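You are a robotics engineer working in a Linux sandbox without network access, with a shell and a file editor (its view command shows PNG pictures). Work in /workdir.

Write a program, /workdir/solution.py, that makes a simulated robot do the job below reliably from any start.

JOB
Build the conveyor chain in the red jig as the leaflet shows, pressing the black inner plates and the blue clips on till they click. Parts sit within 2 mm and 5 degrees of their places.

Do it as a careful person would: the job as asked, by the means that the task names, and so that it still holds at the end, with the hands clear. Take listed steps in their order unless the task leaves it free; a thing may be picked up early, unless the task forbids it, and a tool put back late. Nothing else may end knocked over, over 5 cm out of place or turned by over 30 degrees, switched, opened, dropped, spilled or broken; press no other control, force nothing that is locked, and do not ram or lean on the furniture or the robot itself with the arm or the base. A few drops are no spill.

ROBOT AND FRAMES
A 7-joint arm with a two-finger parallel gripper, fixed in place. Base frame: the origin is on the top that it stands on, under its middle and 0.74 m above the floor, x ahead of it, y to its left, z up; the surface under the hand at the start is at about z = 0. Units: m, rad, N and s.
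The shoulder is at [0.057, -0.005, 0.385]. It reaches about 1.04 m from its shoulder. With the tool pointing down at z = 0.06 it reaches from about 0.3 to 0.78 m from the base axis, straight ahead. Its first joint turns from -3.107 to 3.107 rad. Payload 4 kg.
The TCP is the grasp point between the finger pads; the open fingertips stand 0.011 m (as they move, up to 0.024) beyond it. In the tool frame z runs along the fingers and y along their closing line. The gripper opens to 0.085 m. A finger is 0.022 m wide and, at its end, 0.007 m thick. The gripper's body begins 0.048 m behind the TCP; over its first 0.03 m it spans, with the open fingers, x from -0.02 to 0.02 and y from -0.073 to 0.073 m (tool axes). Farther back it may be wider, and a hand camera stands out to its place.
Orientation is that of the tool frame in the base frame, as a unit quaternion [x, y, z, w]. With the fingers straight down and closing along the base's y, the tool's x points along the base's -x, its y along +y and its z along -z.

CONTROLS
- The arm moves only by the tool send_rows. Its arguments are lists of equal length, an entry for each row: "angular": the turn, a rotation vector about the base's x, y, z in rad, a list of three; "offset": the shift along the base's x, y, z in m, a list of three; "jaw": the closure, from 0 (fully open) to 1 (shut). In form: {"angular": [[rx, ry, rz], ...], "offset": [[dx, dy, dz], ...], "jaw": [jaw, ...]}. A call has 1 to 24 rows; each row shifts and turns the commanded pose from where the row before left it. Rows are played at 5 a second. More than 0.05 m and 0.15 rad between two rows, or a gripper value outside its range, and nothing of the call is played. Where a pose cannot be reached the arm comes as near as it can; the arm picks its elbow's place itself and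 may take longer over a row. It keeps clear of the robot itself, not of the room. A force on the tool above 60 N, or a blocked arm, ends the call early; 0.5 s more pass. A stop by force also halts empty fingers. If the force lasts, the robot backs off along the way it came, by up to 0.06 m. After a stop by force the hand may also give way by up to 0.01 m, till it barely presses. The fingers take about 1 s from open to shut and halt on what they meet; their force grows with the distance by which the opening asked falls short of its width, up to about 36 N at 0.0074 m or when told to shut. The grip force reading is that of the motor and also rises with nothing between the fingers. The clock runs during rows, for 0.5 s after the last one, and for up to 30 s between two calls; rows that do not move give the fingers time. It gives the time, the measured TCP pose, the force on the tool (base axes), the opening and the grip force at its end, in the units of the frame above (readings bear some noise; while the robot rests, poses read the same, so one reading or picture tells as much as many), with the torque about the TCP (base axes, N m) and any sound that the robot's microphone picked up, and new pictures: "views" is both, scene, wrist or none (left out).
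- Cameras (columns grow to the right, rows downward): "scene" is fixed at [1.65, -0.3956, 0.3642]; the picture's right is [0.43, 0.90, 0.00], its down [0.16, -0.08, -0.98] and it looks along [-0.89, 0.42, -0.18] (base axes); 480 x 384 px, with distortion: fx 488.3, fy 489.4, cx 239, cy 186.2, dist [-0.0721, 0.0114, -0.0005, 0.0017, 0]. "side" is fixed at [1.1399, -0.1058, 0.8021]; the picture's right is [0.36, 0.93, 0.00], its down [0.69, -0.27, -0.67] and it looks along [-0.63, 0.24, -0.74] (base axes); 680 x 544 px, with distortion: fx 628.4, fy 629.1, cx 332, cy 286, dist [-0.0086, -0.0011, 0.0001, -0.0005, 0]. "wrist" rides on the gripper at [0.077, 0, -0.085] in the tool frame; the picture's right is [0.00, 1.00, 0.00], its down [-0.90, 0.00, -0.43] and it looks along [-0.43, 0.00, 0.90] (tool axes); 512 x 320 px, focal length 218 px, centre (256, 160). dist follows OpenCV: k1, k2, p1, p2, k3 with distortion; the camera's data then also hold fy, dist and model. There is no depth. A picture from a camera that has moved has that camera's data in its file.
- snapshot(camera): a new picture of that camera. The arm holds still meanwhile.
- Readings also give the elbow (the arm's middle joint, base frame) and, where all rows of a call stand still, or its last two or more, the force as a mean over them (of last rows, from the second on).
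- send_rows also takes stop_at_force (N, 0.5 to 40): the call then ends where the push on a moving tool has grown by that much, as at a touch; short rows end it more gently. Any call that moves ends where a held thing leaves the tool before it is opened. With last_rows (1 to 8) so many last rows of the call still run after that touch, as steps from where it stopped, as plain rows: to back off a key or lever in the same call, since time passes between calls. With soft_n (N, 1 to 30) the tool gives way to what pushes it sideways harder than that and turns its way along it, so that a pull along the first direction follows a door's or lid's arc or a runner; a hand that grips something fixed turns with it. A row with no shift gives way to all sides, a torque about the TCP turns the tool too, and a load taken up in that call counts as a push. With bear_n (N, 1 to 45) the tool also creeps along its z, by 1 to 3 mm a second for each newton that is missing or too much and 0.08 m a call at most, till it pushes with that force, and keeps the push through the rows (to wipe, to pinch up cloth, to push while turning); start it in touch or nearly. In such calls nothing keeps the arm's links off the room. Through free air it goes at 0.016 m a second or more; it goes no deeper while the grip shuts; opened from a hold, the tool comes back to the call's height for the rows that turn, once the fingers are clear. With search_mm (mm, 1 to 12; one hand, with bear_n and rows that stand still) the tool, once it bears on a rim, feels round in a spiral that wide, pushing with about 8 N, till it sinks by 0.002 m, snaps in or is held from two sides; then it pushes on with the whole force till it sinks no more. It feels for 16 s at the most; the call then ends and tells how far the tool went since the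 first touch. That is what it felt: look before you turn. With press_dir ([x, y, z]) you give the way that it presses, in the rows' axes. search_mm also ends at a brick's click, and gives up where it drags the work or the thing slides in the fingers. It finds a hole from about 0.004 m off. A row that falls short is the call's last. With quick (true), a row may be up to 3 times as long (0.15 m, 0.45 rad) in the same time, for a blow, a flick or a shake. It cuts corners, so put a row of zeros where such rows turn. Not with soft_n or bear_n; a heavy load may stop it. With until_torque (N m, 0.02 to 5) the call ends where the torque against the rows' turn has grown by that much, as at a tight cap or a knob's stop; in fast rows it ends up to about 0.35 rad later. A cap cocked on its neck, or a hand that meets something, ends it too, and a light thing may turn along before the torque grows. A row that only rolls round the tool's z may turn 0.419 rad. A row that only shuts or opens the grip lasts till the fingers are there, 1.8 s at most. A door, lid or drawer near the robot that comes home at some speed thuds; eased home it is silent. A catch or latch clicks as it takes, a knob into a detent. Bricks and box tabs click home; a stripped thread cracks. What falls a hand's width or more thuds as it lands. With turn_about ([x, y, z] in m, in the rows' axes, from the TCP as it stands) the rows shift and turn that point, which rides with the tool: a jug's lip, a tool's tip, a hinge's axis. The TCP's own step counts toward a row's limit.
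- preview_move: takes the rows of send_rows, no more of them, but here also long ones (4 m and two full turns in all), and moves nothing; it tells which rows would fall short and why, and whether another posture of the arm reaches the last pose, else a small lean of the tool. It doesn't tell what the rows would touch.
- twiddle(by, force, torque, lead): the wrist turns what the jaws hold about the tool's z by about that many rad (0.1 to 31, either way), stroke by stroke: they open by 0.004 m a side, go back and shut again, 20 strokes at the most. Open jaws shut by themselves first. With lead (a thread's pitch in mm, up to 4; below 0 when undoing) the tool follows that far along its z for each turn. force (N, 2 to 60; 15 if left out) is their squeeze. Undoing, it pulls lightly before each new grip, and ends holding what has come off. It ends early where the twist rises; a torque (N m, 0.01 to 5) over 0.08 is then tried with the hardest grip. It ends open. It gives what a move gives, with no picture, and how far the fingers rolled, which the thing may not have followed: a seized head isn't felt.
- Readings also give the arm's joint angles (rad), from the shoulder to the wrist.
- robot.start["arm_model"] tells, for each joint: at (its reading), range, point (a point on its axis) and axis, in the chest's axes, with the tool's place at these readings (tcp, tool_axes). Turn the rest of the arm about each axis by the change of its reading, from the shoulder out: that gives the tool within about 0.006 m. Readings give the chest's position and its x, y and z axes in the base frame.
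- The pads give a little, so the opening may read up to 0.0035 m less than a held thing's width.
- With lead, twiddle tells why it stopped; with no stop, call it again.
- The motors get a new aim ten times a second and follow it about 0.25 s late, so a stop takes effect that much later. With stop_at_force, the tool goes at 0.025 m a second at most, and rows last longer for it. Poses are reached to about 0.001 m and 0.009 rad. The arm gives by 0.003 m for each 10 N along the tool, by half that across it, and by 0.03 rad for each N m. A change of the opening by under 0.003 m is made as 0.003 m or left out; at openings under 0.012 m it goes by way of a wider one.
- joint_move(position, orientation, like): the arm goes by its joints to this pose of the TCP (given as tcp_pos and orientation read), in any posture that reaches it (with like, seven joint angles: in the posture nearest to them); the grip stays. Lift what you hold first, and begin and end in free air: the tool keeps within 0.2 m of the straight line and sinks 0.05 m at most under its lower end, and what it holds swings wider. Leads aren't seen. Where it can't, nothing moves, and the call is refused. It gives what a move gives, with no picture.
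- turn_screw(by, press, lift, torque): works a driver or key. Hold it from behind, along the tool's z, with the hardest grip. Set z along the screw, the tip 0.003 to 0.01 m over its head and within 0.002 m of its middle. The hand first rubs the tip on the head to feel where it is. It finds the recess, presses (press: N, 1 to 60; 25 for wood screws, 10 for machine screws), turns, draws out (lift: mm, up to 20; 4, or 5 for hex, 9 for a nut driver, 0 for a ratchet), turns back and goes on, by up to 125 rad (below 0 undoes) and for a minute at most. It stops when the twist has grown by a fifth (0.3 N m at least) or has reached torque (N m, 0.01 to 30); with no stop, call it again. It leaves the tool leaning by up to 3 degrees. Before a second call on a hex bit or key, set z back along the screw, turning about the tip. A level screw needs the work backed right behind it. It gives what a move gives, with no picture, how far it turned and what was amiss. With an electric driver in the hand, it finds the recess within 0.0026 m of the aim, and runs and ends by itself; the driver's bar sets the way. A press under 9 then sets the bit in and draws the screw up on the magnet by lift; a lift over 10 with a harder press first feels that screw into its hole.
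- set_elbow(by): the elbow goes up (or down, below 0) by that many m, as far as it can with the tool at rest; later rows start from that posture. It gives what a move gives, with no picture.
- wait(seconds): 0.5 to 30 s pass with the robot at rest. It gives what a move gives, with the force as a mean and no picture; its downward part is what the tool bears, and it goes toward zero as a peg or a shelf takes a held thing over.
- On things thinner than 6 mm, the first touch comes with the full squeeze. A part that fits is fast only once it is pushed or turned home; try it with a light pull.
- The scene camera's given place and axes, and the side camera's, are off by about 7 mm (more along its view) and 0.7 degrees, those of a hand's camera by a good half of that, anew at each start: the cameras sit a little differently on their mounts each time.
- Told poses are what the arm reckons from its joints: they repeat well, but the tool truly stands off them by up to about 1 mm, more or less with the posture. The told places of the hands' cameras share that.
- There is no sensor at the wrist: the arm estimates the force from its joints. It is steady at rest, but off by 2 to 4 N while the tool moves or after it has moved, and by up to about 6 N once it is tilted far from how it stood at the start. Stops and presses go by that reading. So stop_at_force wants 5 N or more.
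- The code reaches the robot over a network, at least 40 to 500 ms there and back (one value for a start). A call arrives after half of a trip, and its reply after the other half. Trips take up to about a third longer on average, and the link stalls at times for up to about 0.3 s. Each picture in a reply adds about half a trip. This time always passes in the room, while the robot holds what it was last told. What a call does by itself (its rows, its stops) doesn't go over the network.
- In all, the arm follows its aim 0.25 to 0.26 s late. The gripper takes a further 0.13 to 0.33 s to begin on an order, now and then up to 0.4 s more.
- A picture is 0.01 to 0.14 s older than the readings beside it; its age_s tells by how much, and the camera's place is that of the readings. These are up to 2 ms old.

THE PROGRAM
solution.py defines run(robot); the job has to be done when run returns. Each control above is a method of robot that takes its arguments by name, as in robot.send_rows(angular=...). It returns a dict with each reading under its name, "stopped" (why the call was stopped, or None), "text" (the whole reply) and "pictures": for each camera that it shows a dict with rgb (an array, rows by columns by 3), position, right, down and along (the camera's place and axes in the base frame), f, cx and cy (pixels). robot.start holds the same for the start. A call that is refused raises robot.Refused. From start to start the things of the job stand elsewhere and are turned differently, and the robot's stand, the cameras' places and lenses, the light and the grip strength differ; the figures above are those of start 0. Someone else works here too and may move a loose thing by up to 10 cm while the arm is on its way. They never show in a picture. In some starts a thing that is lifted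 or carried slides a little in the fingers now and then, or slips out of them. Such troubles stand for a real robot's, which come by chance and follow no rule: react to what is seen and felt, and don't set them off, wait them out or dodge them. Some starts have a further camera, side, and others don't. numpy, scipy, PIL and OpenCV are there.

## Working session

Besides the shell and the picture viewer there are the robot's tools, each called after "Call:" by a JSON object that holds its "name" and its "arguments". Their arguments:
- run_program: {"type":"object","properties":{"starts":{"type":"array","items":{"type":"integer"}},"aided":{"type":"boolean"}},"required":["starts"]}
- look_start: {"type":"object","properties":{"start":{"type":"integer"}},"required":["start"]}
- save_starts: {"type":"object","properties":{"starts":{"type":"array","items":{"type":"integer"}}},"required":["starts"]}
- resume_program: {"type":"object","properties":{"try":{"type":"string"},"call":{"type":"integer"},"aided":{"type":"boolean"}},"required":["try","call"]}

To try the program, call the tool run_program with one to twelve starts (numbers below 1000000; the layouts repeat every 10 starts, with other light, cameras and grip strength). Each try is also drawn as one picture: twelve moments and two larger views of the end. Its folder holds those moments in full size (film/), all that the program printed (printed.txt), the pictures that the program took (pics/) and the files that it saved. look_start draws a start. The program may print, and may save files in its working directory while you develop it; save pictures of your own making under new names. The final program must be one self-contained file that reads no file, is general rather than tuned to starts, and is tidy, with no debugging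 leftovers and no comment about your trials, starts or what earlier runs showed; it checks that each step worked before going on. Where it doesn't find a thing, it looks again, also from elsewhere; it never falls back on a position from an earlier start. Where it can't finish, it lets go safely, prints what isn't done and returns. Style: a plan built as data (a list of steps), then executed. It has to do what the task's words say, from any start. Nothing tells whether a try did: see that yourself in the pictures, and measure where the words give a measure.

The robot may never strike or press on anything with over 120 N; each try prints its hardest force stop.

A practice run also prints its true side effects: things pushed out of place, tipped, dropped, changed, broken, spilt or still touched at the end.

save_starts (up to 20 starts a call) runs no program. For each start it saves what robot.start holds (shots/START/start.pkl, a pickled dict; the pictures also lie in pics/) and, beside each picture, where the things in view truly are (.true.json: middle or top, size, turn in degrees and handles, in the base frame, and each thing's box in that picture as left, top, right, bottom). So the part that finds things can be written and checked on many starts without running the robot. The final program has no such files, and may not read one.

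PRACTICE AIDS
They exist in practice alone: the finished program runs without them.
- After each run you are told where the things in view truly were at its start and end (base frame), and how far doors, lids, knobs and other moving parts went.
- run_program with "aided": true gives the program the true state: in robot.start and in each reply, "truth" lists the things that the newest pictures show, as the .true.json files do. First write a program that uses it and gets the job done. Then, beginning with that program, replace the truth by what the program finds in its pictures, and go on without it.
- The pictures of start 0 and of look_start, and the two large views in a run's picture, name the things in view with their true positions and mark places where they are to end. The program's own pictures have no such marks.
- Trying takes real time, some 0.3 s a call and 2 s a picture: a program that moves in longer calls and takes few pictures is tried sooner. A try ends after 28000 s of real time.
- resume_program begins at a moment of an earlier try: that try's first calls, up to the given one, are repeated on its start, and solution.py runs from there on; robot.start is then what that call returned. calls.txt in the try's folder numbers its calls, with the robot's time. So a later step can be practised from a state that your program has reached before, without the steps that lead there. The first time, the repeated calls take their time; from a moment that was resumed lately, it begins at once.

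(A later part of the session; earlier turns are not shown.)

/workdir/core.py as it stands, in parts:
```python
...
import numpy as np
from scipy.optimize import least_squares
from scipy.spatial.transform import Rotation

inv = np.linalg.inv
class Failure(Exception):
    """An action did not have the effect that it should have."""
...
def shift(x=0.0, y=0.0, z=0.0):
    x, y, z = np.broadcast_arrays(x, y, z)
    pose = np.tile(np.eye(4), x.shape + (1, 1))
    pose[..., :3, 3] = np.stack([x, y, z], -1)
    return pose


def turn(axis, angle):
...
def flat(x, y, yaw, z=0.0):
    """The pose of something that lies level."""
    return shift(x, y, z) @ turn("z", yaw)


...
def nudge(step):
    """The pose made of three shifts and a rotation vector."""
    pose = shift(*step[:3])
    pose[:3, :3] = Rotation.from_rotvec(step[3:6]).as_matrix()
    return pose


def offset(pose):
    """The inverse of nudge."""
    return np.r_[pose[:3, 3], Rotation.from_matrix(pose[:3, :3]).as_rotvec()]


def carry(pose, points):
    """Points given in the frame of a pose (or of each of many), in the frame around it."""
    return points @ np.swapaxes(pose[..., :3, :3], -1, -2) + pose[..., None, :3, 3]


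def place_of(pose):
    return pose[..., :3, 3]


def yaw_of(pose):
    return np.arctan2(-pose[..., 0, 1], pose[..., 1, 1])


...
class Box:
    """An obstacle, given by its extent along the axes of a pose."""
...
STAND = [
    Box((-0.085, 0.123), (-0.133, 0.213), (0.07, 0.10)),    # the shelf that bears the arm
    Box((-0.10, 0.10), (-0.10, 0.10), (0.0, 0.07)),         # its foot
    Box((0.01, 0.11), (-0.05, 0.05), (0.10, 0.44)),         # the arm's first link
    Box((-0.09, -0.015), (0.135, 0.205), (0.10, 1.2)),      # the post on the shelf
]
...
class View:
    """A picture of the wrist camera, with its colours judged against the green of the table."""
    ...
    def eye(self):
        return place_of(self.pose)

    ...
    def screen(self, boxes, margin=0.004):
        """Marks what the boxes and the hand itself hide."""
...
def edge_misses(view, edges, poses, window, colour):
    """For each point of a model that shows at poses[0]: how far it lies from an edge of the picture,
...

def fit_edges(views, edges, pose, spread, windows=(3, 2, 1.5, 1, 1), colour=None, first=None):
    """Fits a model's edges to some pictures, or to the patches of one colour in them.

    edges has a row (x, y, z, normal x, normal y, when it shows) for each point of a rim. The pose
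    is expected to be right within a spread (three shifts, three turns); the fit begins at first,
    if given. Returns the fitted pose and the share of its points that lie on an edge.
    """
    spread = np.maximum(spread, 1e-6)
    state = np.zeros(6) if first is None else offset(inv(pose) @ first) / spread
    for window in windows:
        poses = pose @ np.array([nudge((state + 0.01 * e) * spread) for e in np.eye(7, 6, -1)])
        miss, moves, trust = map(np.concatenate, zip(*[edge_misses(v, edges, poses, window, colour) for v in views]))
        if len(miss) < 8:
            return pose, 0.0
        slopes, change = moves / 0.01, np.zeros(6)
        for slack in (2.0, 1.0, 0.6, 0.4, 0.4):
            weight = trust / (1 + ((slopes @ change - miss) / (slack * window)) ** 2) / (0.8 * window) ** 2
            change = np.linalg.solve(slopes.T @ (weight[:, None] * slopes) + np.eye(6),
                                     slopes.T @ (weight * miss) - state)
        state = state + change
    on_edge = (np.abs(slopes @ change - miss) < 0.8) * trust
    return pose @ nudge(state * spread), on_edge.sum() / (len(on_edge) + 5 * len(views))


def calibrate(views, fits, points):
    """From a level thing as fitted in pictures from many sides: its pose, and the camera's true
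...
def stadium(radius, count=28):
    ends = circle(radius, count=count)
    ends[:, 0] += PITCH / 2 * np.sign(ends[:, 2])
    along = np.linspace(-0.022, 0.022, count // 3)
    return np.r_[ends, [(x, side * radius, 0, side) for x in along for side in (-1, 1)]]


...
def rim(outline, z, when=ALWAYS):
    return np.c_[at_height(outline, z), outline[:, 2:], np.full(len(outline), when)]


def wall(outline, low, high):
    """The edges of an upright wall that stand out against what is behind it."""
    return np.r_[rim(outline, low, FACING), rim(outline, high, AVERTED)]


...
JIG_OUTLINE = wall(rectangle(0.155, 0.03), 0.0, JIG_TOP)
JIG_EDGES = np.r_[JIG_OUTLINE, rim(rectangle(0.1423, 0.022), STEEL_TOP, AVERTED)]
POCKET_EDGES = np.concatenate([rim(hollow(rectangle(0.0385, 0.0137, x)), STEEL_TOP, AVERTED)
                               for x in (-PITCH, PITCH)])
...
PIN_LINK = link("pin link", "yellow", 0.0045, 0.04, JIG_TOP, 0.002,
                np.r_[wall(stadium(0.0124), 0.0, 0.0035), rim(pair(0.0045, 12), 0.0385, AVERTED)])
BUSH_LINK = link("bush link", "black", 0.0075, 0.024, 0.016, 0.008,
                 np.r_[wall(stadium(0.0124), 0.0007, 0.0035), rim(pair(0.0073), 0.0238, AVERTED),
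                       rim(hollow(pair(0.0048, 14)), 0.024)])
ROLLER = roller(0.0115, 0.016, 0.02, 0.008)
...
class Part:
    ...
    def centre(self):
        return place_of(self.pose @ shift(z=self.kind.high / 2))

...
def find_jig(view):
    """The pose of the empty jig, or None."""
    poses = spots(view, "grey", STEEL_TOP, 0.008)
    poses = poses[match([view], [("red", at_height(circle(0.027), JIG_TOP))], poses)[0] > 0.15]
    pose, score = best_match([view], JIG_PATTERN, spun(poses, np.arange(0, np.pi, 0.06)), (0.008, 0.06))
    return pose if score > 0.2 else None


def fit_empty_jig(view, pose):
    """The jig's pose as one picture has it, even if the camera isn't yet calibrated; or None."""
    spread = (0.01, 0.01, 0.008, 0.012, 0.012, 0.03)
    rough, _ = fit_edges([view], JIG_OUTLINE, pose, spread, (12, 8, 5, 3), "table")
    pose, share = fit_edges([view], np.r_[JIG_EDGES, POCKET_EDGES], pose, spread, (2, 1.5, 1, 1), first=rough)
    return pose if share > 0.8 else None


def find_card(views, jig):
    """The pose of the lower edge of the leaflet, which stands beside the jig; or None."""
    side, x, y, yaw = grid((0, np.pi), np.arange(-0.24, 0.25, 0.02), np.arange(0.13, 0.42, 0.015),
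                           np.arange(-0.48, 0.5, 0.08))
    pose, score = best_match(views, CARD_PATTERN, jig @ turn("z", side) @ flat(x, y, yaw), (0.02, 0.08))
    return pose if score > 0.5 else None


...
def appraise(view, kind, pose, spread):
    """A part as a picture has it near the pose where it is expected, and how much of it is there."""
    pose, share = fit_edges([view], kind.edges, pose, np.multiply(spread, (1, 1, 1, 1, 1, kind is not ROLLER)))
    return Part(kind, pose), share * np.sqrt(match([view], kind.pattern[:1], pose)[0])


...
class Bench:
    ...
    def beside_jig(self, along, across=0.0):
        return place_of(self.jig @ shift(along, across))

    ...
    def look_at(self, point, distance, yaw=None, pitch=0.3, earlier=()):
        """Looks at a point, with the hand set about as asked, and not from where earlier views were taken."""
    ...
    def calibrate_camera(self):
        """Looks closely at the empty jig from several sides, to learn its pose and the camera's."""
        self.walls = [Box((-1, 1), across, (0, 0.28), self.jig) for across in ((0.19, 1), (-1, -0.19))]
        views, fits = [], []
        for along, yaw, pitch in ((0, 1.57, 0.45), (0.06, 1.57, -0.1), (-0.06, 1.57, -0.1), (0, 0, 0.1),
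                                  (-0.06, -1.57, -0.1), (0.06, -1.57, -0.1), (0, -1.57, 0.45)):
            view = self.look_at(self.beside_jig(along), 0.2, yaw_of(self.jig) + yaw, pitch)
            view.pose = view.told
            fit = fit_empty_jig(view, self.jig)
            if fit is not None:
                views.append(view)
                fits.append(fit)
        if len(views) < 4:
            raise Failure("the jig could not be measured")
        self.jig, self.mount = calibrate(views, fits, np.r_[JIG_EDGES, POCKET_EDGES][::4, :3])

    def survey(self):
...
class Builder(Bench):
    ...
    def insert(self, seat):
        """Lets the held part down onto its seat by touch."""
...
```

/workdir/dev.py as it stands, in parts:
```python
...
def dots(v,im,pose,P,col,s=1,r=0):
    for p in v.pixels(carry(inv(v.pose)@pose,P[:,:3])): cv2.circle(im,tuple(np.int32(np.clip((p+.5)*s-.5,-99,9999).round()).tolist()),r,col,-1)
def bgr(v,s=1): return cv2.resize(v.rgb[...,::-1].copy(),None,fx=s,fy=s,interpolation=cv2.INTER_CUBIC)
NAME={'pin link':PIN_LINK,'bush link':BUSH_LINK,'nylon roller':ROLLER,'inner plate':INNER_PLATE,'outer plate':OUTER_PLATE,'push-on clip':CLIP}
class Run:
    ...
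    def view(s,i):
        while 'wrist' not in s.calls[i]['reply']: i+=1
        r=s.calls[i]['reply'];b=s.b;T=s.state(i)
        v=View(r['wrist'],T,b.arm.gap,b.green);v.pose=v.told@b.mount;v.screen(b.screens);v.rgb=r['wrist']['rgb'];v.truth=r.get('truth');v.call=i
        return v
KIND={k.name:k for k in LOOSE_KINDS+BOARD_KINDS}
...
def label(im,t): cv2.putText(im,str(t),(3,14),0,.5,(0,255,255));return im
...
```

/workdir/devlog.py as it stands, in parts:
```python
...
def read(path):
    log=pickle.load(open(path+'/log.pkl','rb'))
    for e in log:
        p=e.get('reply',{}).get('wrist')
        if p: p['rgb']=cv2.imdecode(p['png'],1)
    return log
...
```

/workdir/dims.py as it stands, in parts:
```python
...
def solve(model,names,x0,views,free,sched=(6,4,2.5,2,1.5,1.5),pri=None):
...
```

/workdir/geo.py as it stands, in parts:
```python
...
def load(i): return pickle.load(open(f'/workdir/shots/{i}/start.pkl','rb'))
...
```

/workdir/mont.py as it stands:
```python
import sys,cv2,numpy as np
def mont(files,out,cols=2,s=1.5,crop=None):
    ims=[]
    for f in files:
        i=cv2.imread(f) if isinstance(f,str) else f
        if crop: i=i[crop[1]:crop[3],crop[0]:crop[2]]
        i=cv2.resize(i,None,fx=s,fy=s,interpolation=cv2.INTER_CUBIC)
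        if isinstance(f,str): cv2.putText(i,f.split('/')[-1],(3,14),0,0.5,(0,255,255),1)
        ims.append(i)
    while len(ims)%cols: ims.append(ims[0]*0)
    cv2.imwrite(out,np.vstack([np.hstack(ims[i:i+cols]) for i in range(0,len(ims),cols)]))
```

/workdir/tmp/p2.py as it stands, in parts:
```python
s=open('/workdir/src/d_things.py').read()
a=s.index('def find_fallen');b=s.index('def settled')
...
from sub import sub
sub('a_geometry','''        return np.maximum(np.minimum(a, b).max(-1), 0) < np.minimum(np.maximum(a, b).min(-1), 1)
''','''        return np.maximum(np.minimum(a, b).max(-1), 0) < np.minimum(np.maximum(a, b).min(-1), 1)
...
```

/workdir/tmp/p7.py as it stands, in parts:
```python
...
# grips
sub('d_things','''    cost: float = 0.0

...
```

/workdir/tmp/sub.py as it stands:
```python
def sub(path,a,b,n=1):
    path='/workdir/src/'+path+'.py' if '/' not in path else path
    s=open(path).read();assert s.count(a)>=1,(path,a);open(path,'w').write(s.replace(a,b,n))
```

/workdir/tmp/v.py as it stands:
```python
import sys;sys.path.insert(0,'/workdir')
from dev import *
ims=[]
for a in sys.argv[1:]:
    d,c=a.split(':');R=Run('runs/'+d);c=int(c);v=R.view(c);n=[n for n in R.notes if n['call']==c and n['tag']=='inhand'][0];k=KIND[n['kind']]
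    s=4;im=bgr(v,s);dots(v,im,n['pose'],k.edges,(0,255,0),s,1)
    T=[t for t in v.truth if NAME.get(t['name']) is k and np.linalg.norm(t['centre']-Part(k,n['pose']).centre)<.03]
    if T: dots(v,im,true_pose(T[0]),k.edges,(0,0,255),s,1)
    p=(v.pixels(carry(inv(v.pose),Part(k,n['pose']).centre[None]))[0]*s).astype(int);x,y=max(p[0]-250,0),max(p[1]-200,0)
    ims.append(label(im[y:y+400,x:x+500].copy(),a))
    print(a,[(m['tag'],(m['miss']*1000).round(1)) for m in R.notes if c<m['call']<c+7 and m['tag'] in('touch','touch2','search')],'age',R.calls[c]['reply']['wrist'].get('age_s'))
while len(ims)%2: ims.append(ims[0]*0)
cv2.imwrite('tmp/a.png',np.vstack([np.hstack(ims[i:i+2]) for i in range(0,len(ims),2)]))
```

```bash
cd /workdir; cat > tmp/cal.py <<'E'
"calibration views of logged runs"
import sys;sys.path.insert(0,'/workdir')
from dev import *
np.set_printoptions(precision=1)
for d in sorted(sum((glob.glob(a) for a in sys.argv[1:]),[])):
    R=Run(d);b=R.b;sv=[n for n in R.notes if n['tag']=='survey'][0]['call']
    P=[i for i in R.pics if i<=sv][-7:]
    J=b.jig;yaw=np.round(yaw_of(J)/(np.pi/4))*np.pi/4
    T=flat(*(np.round(J[:2,3]/.005)*.005 if abs(yaw)<.1 else (.4845,-.152)),yaw)
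    sh=[]
    for i in P:
        v=R.view(i);v.pose=v.told;v.screen(STAND)
        spread = (0.01, 0.01, 0.008, 0.012, 0.012, 0.03)
        rough, _ = fit_edges([v], JIG_OUTLINE, J, spread, (12, 8, 5, 3), "table")
        pose, share = fit_edges([v], np.r_[JIG_EDGES, POCKET_EDGES], J, spread, (2, 1.5, 1, 1), first=rough)
        sh.append(share)
    print(d[5:],'jig err',offset(inv(T)@J)[[0,1,2,5]]*1e3,'mount',offset(b.mount)*1e3,' '.join('%.2f'%s for s in sh),flush=True)
E
export OMP_NUM_THREADS=1; python3 tmp/cal.py 'runs/025*' > tmp/o1 & python3 tmp/cal.py 'runs/012*' 'runs/019_start4[38]' > tmp/o2; wait; cat tmp/o1 tmp/o2; sed -n 1,40p runs/025_start261/trace.txt | sed 's/ q=.*//' | cut -c1-160
```

```text
025_start211 jig err [1.4 0.4 0.1 3.4] mount [-1.   0.7  0.7 -5.  -3.5  1.8] 0.98 0.96 0.97 0.97 0.95 0.96 0.97
025_start213 jig err [0.2 0.1 0.  3.2] mount [-1.   2.   1.  -0.8  5.2 -7. ] 0.98 0.96 0.94 0.97 0.97 0.95 0.98
025_start215 jig err [-0.7 -0.5  0.1  0.1] mount [-1.8  0.6  1.7  3.1  0.9 -4.4] 0.96 0.94 0.96 0.98 0.96 0.94 0.95
025_start224 jig err [-0.4  1.   0.2 -1.4] mount [-0.3  0.8 13.7  4.6  2.3  0.3] 0.97 0.92 0.80 0.96 0.93 0.90 0.97
025_start236 jig err [-0.3 -0.2  0.   0.7] mount [ 1.3 -1.4 -0.7  4.6 -3.6 -2.5] 0.99 0.93 0.95 0.98 0.97 0.95 0.98
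025_start249 jig err [-0.  -0.7  0.1  1.7] mount [-1.6 -0.9 -4.9  3.4 -6.5 -0.9] 0.97 0.84 0.80 0.97 0.94 0.96 0.98
025_start254 jig err [ 0.7  0.8 -0.   0.9] mount [ 2.3 -1.  -0.5 -0.9 -3.1 -3.7] 0.97 0.94 0.92 0.97 0.97 0.91 0.98
025_start260 jig err [0.3 0.6 0.1 3.3] mount [ 0.2 -0.7  0.1 11.5  1.6 -1.4] 0.97 0.95 0.94 0.82 0.97 0.96 0.97
025_start261 jig err [ 0.5  0.6  0.  -1.1] mount [-1.9  0.3 -0.5 -5.6  3.2 -1.5] 0.98 0.97 0.97 0.97 0.97 0.97 0.98
025_start262 jig err [-0.1  0.5 -0.   2.5] mount [-0.3  1.2 -5.3 -2.9 -2.6 -0.8] 0.97 0.87 0.93 0.98 0.96 0.97 0.98
025_start297 jig err [0.9 0.1 0.  1.5] mount [-3.5 -0.1 -4.4 -7.   0.7  3.1] 0.97 0.86 0.81 0.98 0.95 0.94 0.98
025_start40 jig err [-2.5  0.7  0.1  7.3] mount [-1.5 -1.9 -9.   4.7  6.1 -3.4] 0.98 0.72 0.91 0.98 0.97 0.73 0.61
012_start10 jig err [-0.5 -0.2  0.2  4.4] mount [-0.   2.3 -7.3 12.5 -1.7 -9. ] 0.94 0.97 0.97 0.63 0.80 0.93 0.98
012_start11 jig err [ 0.7 -0.1  0.1  2.6] mount [ 1.6 -2.6  0.7 -1.8 -3.7 -2.1] 0.98 0.95 0.98 0.95 0.98 0.95 0.96
012_start12 jig err [0.5 0.1 0.1 0.1] mount [-4.6  1.6 -3.8 -5.4 -4.8  1.9] 0.97 0.98 0.97 0.92 0.98 0.95 0.97
012_start13 jig err [-0.1  0.6  0.1  2.3] mount [ 0.1 -5.2 -1.   0.3 -2.1 -4.8] 0.98 0.90 0.97 0.87 0.97 0.95 0.97
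012_start14 jig err [0.6 0.7 0.1 0.1] mount [-2.4 -0.1  4.2 -9.3 -5.5 -1.2] 0.98 0.98 0.98 0.94 0.97 0.91 0.97
012_start15 jig err [0.3 0.3 0.1 2.5] mount [ 0.6  0.6 -0.6  0.9  1.9  1.4] 0.97 0.81 0.97 0.96 0.98 0.94 0.97
012_start16 jig err [-0.8 -0.   0.2 -0.1] mount [ 2.7 -2.1  0.8  3.2  7.4 -1.7] 0.98 0.95 0.98 0.90 0.97 0.92 0.97
012_start17 jig err [-1.8  1.3  0.2 14.5] mount [ 1.2  0.6 -1.1 -4.5  0.9  1.9] 0.98 0.97 0.97 0.92 0.98 0.91 0.94
012_start18 jig err [ 1.1  0.2 -0.   1.6] mount [-1.9  2.7 -5.8  1.8 -1.5  1.7] 0.98 0.98 0.98 0.92 0.96 0.94 0.98
012_start19 jig err [0.  0.6 0.  5. ] mount [ 0.6  0.5 -0.3 -2.2 -2.2  4.2] 0.98 0.92 0.96 0.92 0.98 0.97 0.98
019_start43 jig err [-0.6  0.1 -0.   0.6] mount [-0.8  1.8 -1.3 -0.5 -3.4 -1.4] 0.96 0.97 0.96 0.97 0.96 0.94 0.95
019_start48 jig err [-0.1  0.4 -0.1  3.7] mount [-2.6 -0.2 -4.8  7.  -1.6 -4.2] 0.98 0.92 0.97 0.94 0.93 0.97 0.96
  0     0 survey the bench
 27    65  survey pin 2 bush3 roll6 inne3 oute2 clip2
 27    65 fit the pin link at -50 mm
 29    72  grasp at [0.417, -0.312, -0.0] cost 0.1 grip 0 pitch -0.1 direct 1
 36    91    inhand kind=pin link best=9 score=0.67 first=0.42 d=[-0.6, 1.3, -2.8, 9.6, 0.3, -0.0]
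 38    98    touch miss=[-0.9, -0.5, 1.2, -0.8, 3.6, -1.1]
 41   103    placed d=[0.6, -0.5, 0.4, 0.0, -0.0, -0.2] score=0.59 ok=True
 41   103 fit the pin link at +50 mm
 47   118  grasp at [0.128, -0.263, 0.0] cost 0.5 grip 0 pitch -0.2 direct 1
 54   137    inhand kind=pin link best=9 score=0.70 first=0.41 d=[0.1, 1.3, -2.6, 14.3, -3.2, 0.3]
 56   144    touch miss=[-0.8, 0.5, 1.1, 0.2, -2.0, 1.7]
 59   149    placed d=[0.2, -0.5, 0.0, 0.0, -0.0, 4.7] score=0.49 ok=True
 59   149 fit the bush link at -100 mm
 61   157  grasp at [0.479, -0.076, 0.0] cost 0.2 grip 0 pitch 0.0 direct 1
 67   172    inhand kind=bush link best=0 score=0.74 first=0.74 d=[-0.2, 0.4, 0.4, -0.2, 1.6, -3.3]
 69   176    touch miss=[0.2, 0.2, 38.7, 3.2, 0.3, -1.9]
 70   178    touch2 miss=[-0.3, 0.5, 33.1, 1.8, -9.6, -4.7]
 71   186    search miss=[-2.2, 5.3, 11.7, 3.2, 3.2, 3.7] text=stopped in row 2: it sank and bears again, or is held from two sides; the commanded pose is now t
 71   186  ## fit the bush link at -100 mm, attempt 1: the bush link does not go down onto its seat
 74   191    inhand kind=bush link best=0 score=0.55 first=0.55 d=[0.7, 0.8, 0.5, 2.9, -2.4, 0.6]
 76   195    touch miss=[0.5, -0.1, 39.9, -1.0, -0.7, -0.8]
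 77   197    touch2 miss=[0.6, 0.0, 38.4, 0.4, -4.9, -0.7]
 78   205    search miss=[-5.7, 1.2, 32.1, 1.8, -14.9, -10.6] text=stopped in row 2: it sank and bears again, or is held from two sides; the commanded pose is n
 78   205  ## fit the bush link at -100 mm, attempt 2: the bush link does not go down onto its seat
 83   220  put aside
 94   243    fallen kind=bush link place=[-80.0, -85.0, 12.0] score=0.69 at=[-80.0, -85.7, -0.0] tilt=0.00
 96   256  grasp at [0.42, -0.27, 0.001] cost 0.3 grip 0 pitch -0.1 direct 1
103   275    inhand kind=bush link best=0 score=0.77 first=0.77 d=[0.0, 2.1, 0.2, 1.5, -3.1, -0.7]
105   279    touch miss=[-0.1, -0.3, 40.8, 1.4, -2.0, 2.3]
106   280    touch2 miss=[-0.0, -1.6, 37.8, 1.4, -2.0, 2.3]
107   289    search miss=[2.5, 0.4, 12.2, -1.5, 32.2, 6.2] text=stopped in row 2: it sank and bears again, or is held from two sides; the commanded pose is now 
107   289  ## fit the bush link at -100 mm, attempt 3: the bush link does not go down onto its seat
113   299    inhand kind=bush link best=2 score=0.53 first=0.43 d=[0.1, 0.8, 0.4, 128.5, -0.4, -9.5]
115   306    touch miss=[-0.2, -1.3, 3.3, -7.8, -0.1, 4.8]
116   307    touch2 miss=[-0.2, -1.2, 2.8, -7.8, -0.1, 4.8]
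119   313    placed d=[-0.5, -1.5, 0.3, 0.0, 0.0, 4.2] score=0.65 ok=True
119   313 fit the bush link at +0 mm
121   319  grasp at [0.265, -0.244, 0.0] cost 0.5 grip 0 pitch -0.3 direct 1
127   333    inhand kind=bush link best=0 score=0.74 first=0.74 d=[-0.2, -0.8, 0.5, 0.2, 4.3, 3.4]
129   338    touch miss=[-0.1, 0.2, 37.8, 5.5, -3.2, 2.4]
```

```bash
cd /workdir; cat > tmp/tt.py <<'E'
"truth vs belief at notes: RUN from to"
import sys;sys.path.insert(0,'/workdir')
from dev import *
np.set_printoptions(precision=1)
R=Run('runs/'+sys.argv[1]);a,b=map(int,sys.argv[2:4]);k=None
for n in R.notes:
    if n['tag']=='inhand': k=KIND[n['kind']]
    if a<=n['call']<=b and n['tag'] in('inhand','placed'):
        r=R.calls[n['call']]['reply'];p=np.array(r['tcp_pos'])
        T=sorted([t for t in r['truth'] if NAME[t['name']] is k],key=lambda t:np.linalg.norm(np.array(t['centre'])[:2]-p[:2]))[:1]
        if not T: continue
        c=np.array(T[0]['centre'])
        if n['tag']=='inhand': print(n['call'],k.name,'inhand fit-true',(Part(k,n['pose']).centre-c)*1e3,'prior-true',(Part(k,n['prior']).centre-c)*1e3,'tilt',T[0]['tilt'],'best',n['best'])
        else: print(n['call'],k.name,'placed true',c*1e3,T[0]['yaw'],T[0]['tilt'])
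E
python3 tmp/tt.py 025_start261 0 130; python3 tmp/tt.py 025_start211 0 230; grep -A7 'fit the roller at +75 mm$' runs/025_start211/trace.txt | cut -c1-140; python3 tmp/v.py 025_start261:36 025_start261:54 025_start261:67 025_start211:159
```

```text
36 pin link inhand fit-true [ 0.7 -2.  -2.7] prior-true [ 0.1 -0.9  0.1] tilt 0 best 9
41 pin link placed true [ 450. -186.   34.] 0.0 11
54 pin link inhand fit-true [-0.  -2.2 -2.4] prior-true [ 0.  -1.3  0.2] tilt 0 best 9
59 pin link placed true [ 550. -185.   34.] 1.0 11
67 bush link inhand fit-true [0.2 0.2 1.6] prior-true [ 0.3 -0.3  1.2] tilt 0 best 0
74 bush link inhand fit-true [ 0.4  2.  -0.2] prior-true [-0.3  1.2 -0.7] tilt 0 best 0
103 bush link inhand fit-true [-0.2  1.   0.4] prior-true [-0.2 -1.   0.2] tilt 0 best 0
113 bush link inhand fit-true [ 0.2  0.1 -0.8] prior-true [ 0.1  0.9 -1.1] tilt 14 best 2
119 bush link placed true [ 400. -186.   31.] -180.0 6
127 bush link inhand fit-true [-0.3  1.   0.9] prior-true [-0.4  0.3  0.3] tilt 0 best 0
33 pin link inhand fit-true [ 1.1 -0.9  0.3] prior-true [ 0.5 -0.9  0.3] tilt 0 best 0
39 pin link placed true [ 450. -185.   32.] 0.0 0
49 pin link inhand fit-true [ 0.5 -2.4 -1.3] prior-true [ 0.4 -0.6  1.3] tilt 0 best 9
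54 pin link placed true [ 550. -186.   34.] -1.0 11
62 bush link inhand fit-true [ 1.1 -0.   0.9] prior-true [ 0.7 -0.6  0.3] tilt 0 best 0
68 bush link placed true [ 400. -185.   28.] 0.0 0
76 bush link inhand fit-true [0.9 0.5 1. ] prior-true [0.3 0.2 0.5] tilt 0 best 0
83 bush link placed true [ 500. -185.   28.] 180.0 0
91 bush link inhand fit-true [1.5 1.2 1.6] prior-true [0.7 1.1 1. ] tilt 0 best 0
97 bush link placed true [ 600. -185.   28.] 0.0 0
105 roller inhand fit-true [1.4 0.6 0.5] prior-true [ 0.9 -0.4  0.2] tilt 0 best 0
110 roller placed true [ 375. -185.   28.] 16.0 0
118 roller inhand fit-true [ 1.8  0.6 -0.2] prior-true [ 1.2  0.3 -0. ] tilt 0 best 0
123 roller placed true [ 426. -185.   28.] -154.0 0
131 roller inhand fit-true [ 1.  -0.1 -0. ] prior-true [ 0.2 -0.5  0. ] tilt 0 best 0
136 roller placed true [ 475. -185.   28.] 127.0 0
144 roller inhand fit-true [ 0.9  1.  -0.5] prior-true [ 0.9  0.3 -0.4] tilt 0 best 0
151 roller placed true [ 524. -184.   28.] -38.0 0
159 roller inhand fit-true [-0.9  1.9 -2.7] prior-true [ 0.5 -0.1 -0.1] tilt 0 best 9
166 roller inhand fit-true [-0.3 -1.3 -2.8] prior-true [-0.9 -1.  -2.8] tilt 8 best 0
191 roller inhand fit-true [ 1.3 -0.1  0.1] prior-true [ 1.1 -0.   0.2] tilt 0 best 0
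196 roller placed true [ 576. -184.   28.] 86.0 0
204 roller inhand fit-true [-0.8  2.4 -1.9] prior-true [0.9 0.3 0.5] tilt 0 best 9
211 roller inhand fit-true [-2.6 -3.4 -2.7] prior-true [-0.3 -0.4 -4.2] tilt 38 best 1
151   372 fit the roller at +75 mm
153   377  grasp at [0.353, 0.018, 0.0] cost 0.2 grip 0 pitch -0.2 direct 1 q=[-0.1, 0.7, -0.1, 2.1, -0.0, 0.4, -0.4] ideal=[-0.0, 0.7, -0.0
159   391    inhand kind=roller best=9 score=0.78 first=0.61 d=[-1.8, 1.5, -2.6, -6.9, -8.8, 0.0]
161   396    touch miss=[0.4, -0.6, 19.1, -3.7, 2.8, 0.2]
162   398    touch2 miss=[0.5, -0.4, 19.0, -3.7, 2.8, 0.2]
163   406    search miss=[-1.7, -0.3, 12.4, 2.8, -0.3, 7.6] text=stopped in row 2: it sank and bears again, or is held from two sides; the c
163   406  ## fit the roller at +75 mm, attempt 1: the roller does not go down onto its seat
166   413    inhand kind=roller best=0 score=0.63 first=0.63 d=[-0.1, -0.6, -0.0, 2.8, 0.8, 0.0]
025_start261:36 [('touch', array([-0.9, -0.5,  1.2, -0.8,  3.6, -1.1]))] age 0.111
025_start261:54 [('touch', array([-0.8,  0.5,  1.1,  0.2, -2. ,  1.7]))] age 0.114
025_start261:67 [('touch', array([ 0.2,  0.2, 38.7,  3.2,  0.3, -1.9])), ('touch2', array([-0.3,  0.5, 33.1,  1.8, -9.6, -4.7])), ('search', array([-2.2,  5.3, 11.7,  3.2,  3.2,  3.7]))] age 0.091
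025_start211:159 [('touch', array([ 0.4, -0.6, 19.1, -3.7,  2.8,  0.2])), ('touch2', array([ 0.5, -0.4, 19. , -3.7,  2.8,  0.2])), ('search', array([-1.7, -0.3, 12.4,  2.8, -0.3,  7.6]))] age 0.08
```

View /workdir/tmp/a.png

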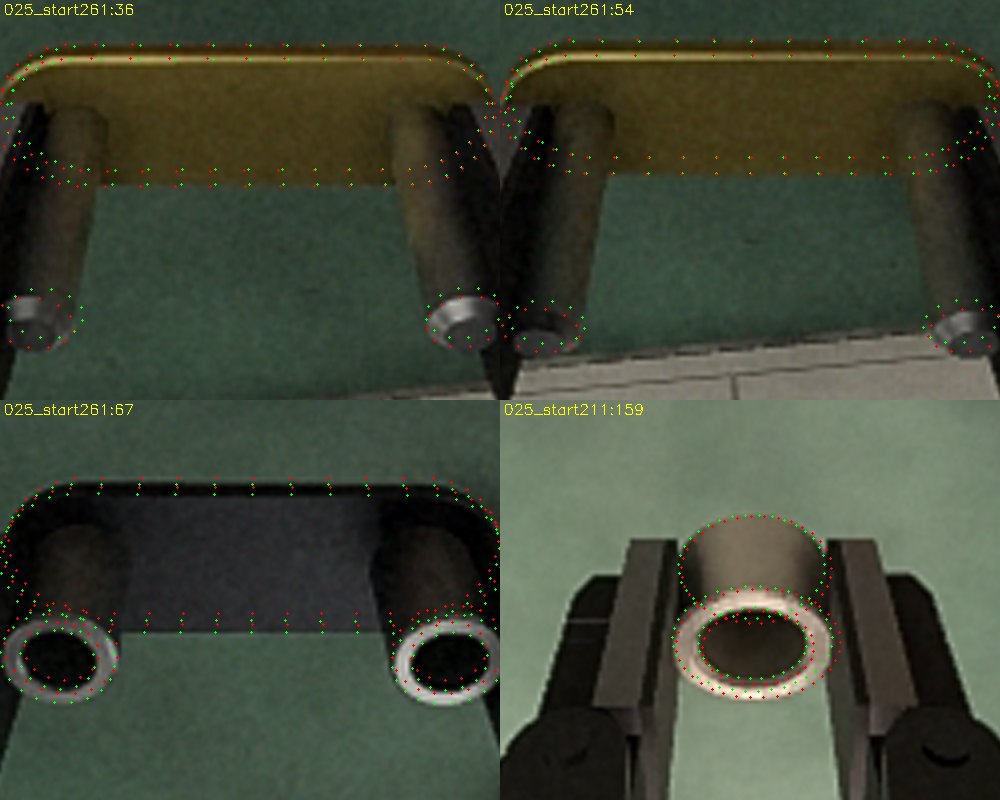

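```bash
cd /workdir
python3 - <<'E'
import json,collections,pickle
C=collections.Counter();F=[]
for n in range(200,300):
    j=json.load(open('shots/%d/pics/000_wrist.json'%n));C[tuple(j)]+=1;F.append((j['f'],j['cx'],j['cy']))
print(C);import numpy as np;F=np.array(F);print(F.min(0),F.max(0),F[61],F[11])
E
cat > tmp/scale.py <<'E'
"in-hand depth bias per run: free fit along the line of sight, from the no-slide prior"
import sys;sys.path.insert(0,'/workdir')
from dev import *
from collections import defaultdict
for d in sorted(sum((glob.glob(a) for a in sys.argv[1:]),[])):
    R=Run(d);S=defaultdict(list);last=-99
    for n in R.notes:
        if n['tag']!='inhand': continue
        v=R.view(n['call']);v.screen([],margin=.002);k=KIND[n['kind']]
        p,s=fit_edges([v],k.edges,n['prior'],(.003,.003,.005,.01,.01,.02*(k is not ROLLER)),(3,2,1.5,1,1,1))
        S[k.name[:3]].append(offset(inv(n['prior'])@p)[2]*1e3)
    print(d[5:],'f %.0f'%v.focal,'mz %.1f'%(R.b.mount[2,3]*1e3),' '.join('%s %.1f'%(k,np.median(x)) for k,x in S.items()),flush=True)
E
export OMP_NUM_THREADS=1; python3 tmp/scale.py 'runs/025*' > tmp/o1 & python3 tmp/scale.py 'runs/012*' 'runs/019_start4[38]' > tmp/o2; wait; cat tmp/o1 tmp/o2
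```

```text
Counter({('position', 'right', 'down', 'along', 'f', 'cx', 'cy', 'age_s'): 100})
[217.8 256.  160. ] [217.8 256.  160. ] [217.8 256.  160. ] [217.8 256.  160. ]
025_start211 f 218 mz 0.7 pin -3.0 bus 1.1 rol 0.4 inn 0.5 out 0.6 cli 1.5
025_start213 f 218 mz 1.0 pin -0.3 bus 0.9 rol 0.1 inn 0.8 out 0.0 cli 0.6
025_start215 f 218 mz 1.7 pin -0.4 bus 0.6 rol -1.1 inn 0.6 out 0.7 cli 0.8
025_start224 f 218 mz 13.7 pin -0.9 bus -0.2 rol 1.2 inn 0.9 out 0.9 cli 1.0
025_start236 f 218 mz -0.7 pin -2.7 bus 0.7 rol -0.9 inn 0.3
025_start249 f 218 mz -4.9 pin -0.2 bus -0.2 rol -1.0 inn 0.4 out -0.5 cli 0.4
025_start254 f 218 mz -0.5 pin -2.4 bus 0.8 rol -0.2 inn 0.4 out 0.3 cli 0.6
025_start260 f 218 mz 0.1 pin -2.1 bus -0.9 rol 0.3 inn -0.2 out -1.2 cli -0.4
025_start261 f 218 mz -0.5 pin -4.0 bus 1.1 rol -1.0
025_start262 f 218 mz -5.3 pin -1.1 bus 0.9 rol 0.4 inn 0.4 out -0.1 cli 1.3
025_start297 f 218 mz -4.4 pin -0.9 bus 0.9 rol 0.2 inn 0.2 out 0.3 cli 1.2
025_start40 f 218 mz -9.0 pin -0.8 bus 0.5
012_start10 f 218 mz -7.3 pin -1.9 bus 0.2 rol 0.1 inn -0.1 out -0.6 cli -0.4
012_start11 f 218 mz 0.7 pin -3.1 bus 1.1 rol 0.7 inn 1.3 out 0.1 cli 1.2
012_start12 f 218 mz -3.8 pin -1.9 bus -0.4 rol 1.1 inn 0.9 out -0.3 cli 0.7
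012_start13 f 218 mz -1.0 pin -0.9 bus 0.6 rol 0.4 inn 0.5 out 0.1 cli 0.2
012_start14 f 218 mz 4.2 pin -1.2 bus 1.3 rol 0.1 inn 1.1 out 0.4 cli 1.5
012_start15 f 218 mz -0.6 pin -2.5 bus 0.8 rol 0.6 inn 0.7 out 0.7 cli 1.2
012_start16 f 218 mz 0.8 pin -2.9 bus 0.9 rol -0.1 inn 1.0 out 0.7 cli 1.6
012_start17 f 218 mz -1.1 pin -5.0 bus 0.8 rol -1.0 inn 1.8 out 0.4 cli 0.4
012_start18 f 218 mz -5.8 pin -1.9 bus 1.1 rol -0.7 inn 0.5
012_start19 f 218 mz -0.3 pin -0.7 bus 0.7 rol -0.3 inn 1.3 out 0.3 cli 0.5
019_start43 f 218 mz -1.3 pin -3.3 bus 0.7 rol -0.5 inn 0.8 out 0.7 cli 0.7
019_start48 f 218 mz -4.8 pin -1.6 bus 0.8 rol -0.7 inn 0.8 out 0.8 cli 1.1
```

```bash
cd /workdir; cat > tmp/calv.py <<'E'
import sys;sys.path.insert(0,'/workdir')
from dev import *
ims=[]
for a in sys.argv[1:]:
    d,ks=a.split(':');R=Run('runs/'+d);b=R.b;sv=[n for n in R.notes if n['tag']=='survey'][0]['call'];P=[i for i in R.pics if i<=sv][-7:];J=b.jig
    for k in ks:
        v=R.view(P[int(k)]);v.pose=v.told;v.screen(STAND)
        spread = (0.01, 0.01, 0.008, 0.012, 0.012, 0.03);E=np.r_[JIG_EDGES, POCKET_EDGES]
        rough, _ = fit_edges([v], JIG_OUTLINE, J, spread, (12, 8, 5, 3), "table")
        pose, share = fit_edges([v], E, J, spread, (2, 1.5, 1, 1), first=rough)
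        im=bgr(v,2);to=place_of(inv(pose)@v.pose)-E[:,:3];E=E[(to[:,:2]*E[:,3:5]).sum(1)*E[:,5]>=0];dots(v,im,pose,E,(0,255,0),2,1);ims.append(label(im[60:560,100:924].copy(),'%s %s %.2f'%(d,k,share)))
mont(ims,'tmp/a.png',2,1)
E
python3 tmp/calv.py 025_start40:1256
```

```text
(no output)
```

View /workdir/tmp/a.png

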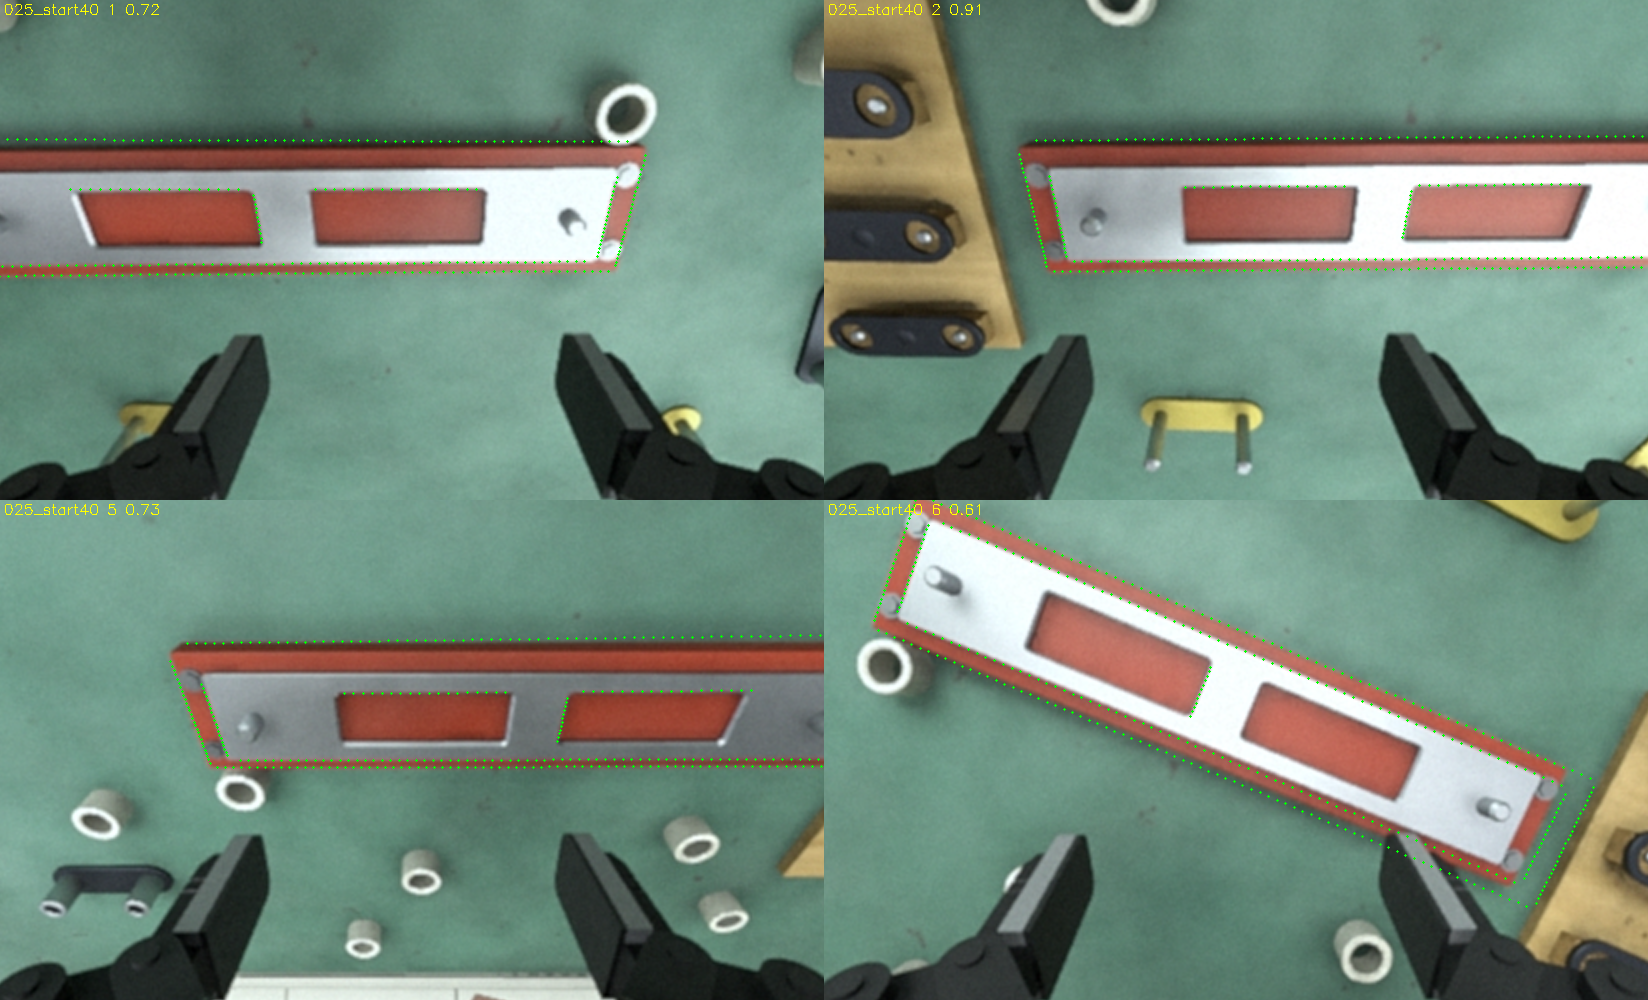

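```bash
cd /workdir; cat > tmp/p9.py <<'E'
import sys;sys.path.insert(0,'/workdir/tmp')
from sub import sub
s=open('/workdir/src/c_vision.py').read()
i=s.index('def fit_edges(')
s=s[:i]+'''def fit_model(views, edges, model, state, windows, colour=None):
    """Fits a thing's edges to some pictures, or to the patches of one colour in them.

    edges has a row (x, y, z, normal x, normal y, when it shows) for each point of a rim. The model
    gives the thing's pose for each view from a state, whose entries are expected within 1 of zero.
    Returns the fitted state and the share of the points that lie on an edge.
    """
    for window in windows:
        poses = np.array([model(state + 0.01 * step) for step in np.eye(len(state) + 1, len(state), -1)])
        misses = [edge_misses(view, edges, poses[:, i], window, colour) for i, view in enumerate(views)]
        miss, moves, trust = map(np.concatenate, zip(*misses))
        if len(miss) < 8:
            return 0 * state, 0.0
        slopes, change = moves / 0.01, 0 * state
        for slack in (2.0, 1.0, 0.6, 0.4, 0.4):
            weight = trust / (1 + ((slopes @ change - miss) / (slack * window)) ** 2) / (0.8 * window) ** 2
            change = np.linalg.solve(slopes.T @ (weight[:, None] * slopes) + np.eye(len(state)),
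                                     slopes.T @ (weight * miss) - state)
        state = state + change
    on_edge = (np.abs(slopes @ change - miss) < 0.8) * trust
    return state, on_edge.sum() / (len(on_edge) + 5 * len(views))


def fit_edges(views, edges, pose, spread, windows=(3, 2, 1.5, 1, 1)):
    """Fits a pose that is expected to be right within a spread (three shifts, three turns).
    Returns it and the share of the points that lie on an edge."""
    state, share = fit_model(views, edges, lambda x: [pose @ nudge(x * spread)] * len(views), np.zeros(6), windows)
    return pose @ nudge(state * spread), share
'''
open('/workdir/src/c_vision.py','w').write(s)
s=open('/workdir/src/d_things.py').read()
i=s.index('def fit_empty_jig(');j=s.index('def find_card(')
s=s[:i]+'''def calibrate(views, jig):
    """From pictures of the empty jig from many sides: the jig's pose, the camera's true pose in its
    told frame, and how well they fit. Each told pose may be a little off as well."""
    spread = np.r_[0.01, 0.01, 0.05, 0.0003, [0.004] * 3, [0.008] * 3, [0.0004] * 3 * len(views)]

    def model(state):
        x = state * spread
        return [view.pose @ inv(view.told @ nudge(x[4:10])) @ shift(*slack) @ jig @ flat(*x[:4])
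                for view, slack in zip(views, x[10:].reshape(-1, 3))]

    rough, _ = fit_model(views, JIG_OUTLINE[::SUB], model, 0 * spread, (16, 12, 8, 5, 3), "ground")
    state, share = fit_model(views, np.r_[JIG_EDGES, POCKET_EDGES][::SUB], model, rough, (3, 3, 2, 1.5, 1, 1, 1))
    x = state * spread
    return jig @ flat(*x[:4]), nudge(x[4:10]), share


SUB = 3
'''+s[j:]
open('/workdir/src/d_things.py','w').write(s)
sub('e_bench','''        views, fits = [], []
        for along, yaw, pitch in ((0, 1.57, 0.45), (0.06, 1.57, -0.1), (-0.06, 1.57, -0.1), (0, 0, 0.1),
                                  (-0.06, -1.57, -0.1), (0.06, -1.57, -0.1), (0, -1.57, 0.45)):
            view = self.look_at(self.beside_jig(along), 0.2, yaw_of(self.jig) + yaw, pitch)
            view.pose = view.told
            fit = fit_empty_jig(view, self.jig)
            if fit is not None:
                views.append(view)
                fits.append(fit)
        if len(views) < 4:
            raise Failure("the jig could not be measured")
        self.jig, self.mount = calibrate(views, fits, np.r_[JIG_EDGES, POCKET_EDGES][::4, :3])
''','''        sides = ((0, 1.57, 0.45), (0.06, 1.57, -0.1), (-0.06, 1.57, -0.1), (0, 0, 0.1),
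                 (-0.06, -1.57, -0.1), (0.06, -1.57, -0.1), (0, -1.57, 0.45))
        views = [self.look_at(self.beside_jig(along), 0.2, yaw_of(self.jig) + yaw, pitch) for along, yaw, pitch in sides]
        jig, mount, share = calibrate(views, self.jig)
        if share < 0.85:
            raise Failure("the jig could not be measured")
        self.jig, self.mount = jig, mount
''')
sub('a_geometry','from scipy.optimize import least_squares\n','')
sub('d_things','wall(stadium(0.0124), 0.0, 0.0035)','wall(stadium(0.0124), 0.0007, 0.0035)')
E
python3 tmp/p9.py; ./build.sh; cat > tmp/cal2.py <<'E'
"recalibrate logged runs; relative error held part vs jig in the in-hand pictures (tool x,y)"
import sys,pickle,os;sys.path.insert(0,'/workdir')
from dev import *
import core
np.set_printoptions(precision=1)
def load(d):
    f='tmp/cal_'+d[5:]+'.pkl'
    if os.path.exists(f): return pickle.load(open(f,'rb'))
    R=Run(d);b=R.b;sv=[n for n in R.notes if n['tag']=='survey'][0]['call'];P=[i for i in R.pics if i<=sv]
    def raw(i): return R.calls[i]['reply']['wrist'],R.state(i),R.b.arm.gap,R.calls[i]['reply']['truth']
    D=dict(green=b.green,jig=b.jig,mount=b.mount,far=raw(P[-10]),cal=[raw(i) for i in P[-7:]],
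      hand=[(raw(n['call']),n['kind'],n['prior']) for n in R.notes if n['tag']=='inhand'],
      placed=[(raw(n['call']),[m for m in R.notes if m['tag']=='inhand' and m['call']<n['call']][-1]['kind']) for n in R.notes if n['tag']=='placed'])
    pickle.dump(D,open(f,'wb'));return D
def mk(D,r,mount=np.eye(4)):
    v=View(*r[:3],D['green']);v.pose=v.told@mount;v.screen(STAND);v.truth=r[3];v.rgb=r[0]['rgb'];return v
def true_jig(J):
    yaw=np.round(yaw_of(J)/(np.pi/4))*np.pi/4
    return flat(*(np.round(J[:2,3]/.005)*.005 if abs(yaw)<.1 else (.4845,-.152)),yaw)
def recal(D):
    J0=find_jig(mk(D,D['far']));J0=J0@turn('z',np.pi*(np.cos(yaw_of(J0)-yaw_of(D['jig']))<0))
    return J0,*calibrate([mk(D,r) for r in D['cal']],J0)
def rel(D,J,M,T):
    E=[]
    for r,k,prior in D['hand']:
        k=KIND[k];v=mk(D,r,M);v.screen([],margin=.002);p,s=appraise(v,k,prior,(0.0015, 0.0015, 0.0006, 0.015, 0.015, 0.02))
        t=[t for t in v.truth if NAME[t['name']] is k and np.linalg.norm(t['centre']-p.centre)<.006 and t['tilt']<4]
        if not t: continue
        v.screen(STAND+[p.box,Box((-.155,.155),(-.0125,.0125),(0,.052),J)]);j,_=fit_edges([v],JIG_EDGES,J,(0.0005, 0.0005, 0.0005, 0, 0, 0.002),(1.5,1,1))
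        e=carry(inv(j),p.centre[None])[0]-carry(inv(T),np.array([t[0]['centre']]))[0];E.append(e*1e3)
    return np.array(E)
if __name__=='__main__':
  for d in sorted(sum((glob.glob(a) for a in sys.argv[1:]),[])):
    D=load(d);T=true_jig(D['jig']);J0,J,M,s=recal(D);a,b=rel(D,D['jig'],D['mount'],T),rel(D,J,M,T)
    print(d[10:],'J0',offset(inv(T)@J0)[[0,1,5]]*1e3,'J',offset(inv(T)@J)[[0,1,5]]*1e3,'dM',(offset(M)-offset(D['mount']))*1e3,'%.2f'%s,'rms old %.2f %.2f new %.2f %.2f'%(*np.sqrt((a**2).mean(0))[:2],*np.sqrt((b**2).mean(0))[:2]),flush=True)
E
export OMP_NUM_THREADS=1; python3 tmp/cal2.py 'runs/025*' > tmp/o1 & python3 tmp/cal2.py 'runs/012*' 'runs/019_start4[38]' > tmp/o2; wait; cat tmp/o1 tmp/o2
```

```text
tart211 J0 [ 5. -5.  0.] J [1.6 0.4 3.6] dM [ 0.2 -0.1  0.1 -0.3 -0.7 -0.2] 0.93 rms old 0.55 0.92 new 0.49 0.92
tart213 J0 [ 4.   1.  -7.5] J [0.2 0.1 1.7] dM [-0.1  0.   0.1 -0.1 -0.1  1.5] 0.93 rms old 0.52 0.50 new 0.54 0.47
tart215 J0 [ 0.8 -2.2 -8.7] J [-0.7 -0.5 -0.7] dM [-0.1  0.4  0.2  1.7  0.5  0.7] 0.90 rms old 0.61 0.34 new 0.62 0.35
tart224 J0 [-1.5  1.5 -1.2] J [-0.5  0.8  2.1] dM [ 0.3 -0.1  0.2 -0.3 -1.1 -3.5] 0.90 rms old 0.63 0.53 new 0.63 0.46
tart236 J0 [-0.  -2.  -7.5] J [-0.4 -0.2 -0.1] dM [ 0.1  0.1  0.   0.2 -0.3  0.7] 0.94 rms old 0.55 0.36 new 0.53 0.36
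tart249 J0 [ 0. -7.  0.] J [-0.1 -0.7  1.6] dM [-0.   0.3  0.   1.3 -0.   0.1] 0.89 rms old 0.67 0.45 new 0.70 0.45
tart254 J0 [ 3.5  1.5 -1.2] J [0.7 0.8 0.3] dM [ 0.   0.1  0.   0.2 -0.1  0.5] 0.93 rms old 0.50 0.47 new 0.50 0.47
tart260 J0 [-3.  0.  0.] J [0.2 0.6 0.6] dM [  0.2  -1.7  -0.5 -10.3  -1.3   2.2] 0.93 rms old 0.90 0.51 new 0.78 0.41
tart261 J0 [  2.  -1. -15.] J [ 0.6  0.6 -0.9] dM [ 0.1 -0.1  0.1 -0.7 -0.3 -0. ] 0.94 rms old 0.50 1.10 new 0.52 1.00
tart262 J0 [ 2.   1.  -7.5] J [-0.2  0.5  2. ] dM [ 0.1 -0.1  0.  -0.4 -0.3  0.4] 0.92 rms old 0.49 0.56 new 0.50 0.56
tart297 J0 [ 4. -3.  0.] J [1.  0.1 2. ] dM [-0.   0.4  0.1  1.7  0.3 -0.7] 0.89 rms old 0.61 0.47 new 0.70 0.47
tart40 J0 [-4.  0.  0.] J [-0.5 -0.2  1.1] dM [ 1.1  1.5  0.6 -1.1 -2.5  5.7] 0.91 rms old 1.34 1.32 new 0.68 0.55Traceback (most recent call last):
  File "/workdir/tmp/cal2.py", line 34, in <module>
    D=load(d);T=true_jig(D['jig']);J0,J,M,s=recal(D);a,b=rel(D,D['jig'],D['mount'],T),rel(D,J,M,T)
  File "/workdir/tmp/cal2.py", line 11, in load
    D=dict(green=b.green,jig=b.jig,mount=b.mount,far=raw(P[-10]),cal=[raw(i) for i in P[-7:]],
                                                         ~^^^^^
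IndexError: list index out of range
```

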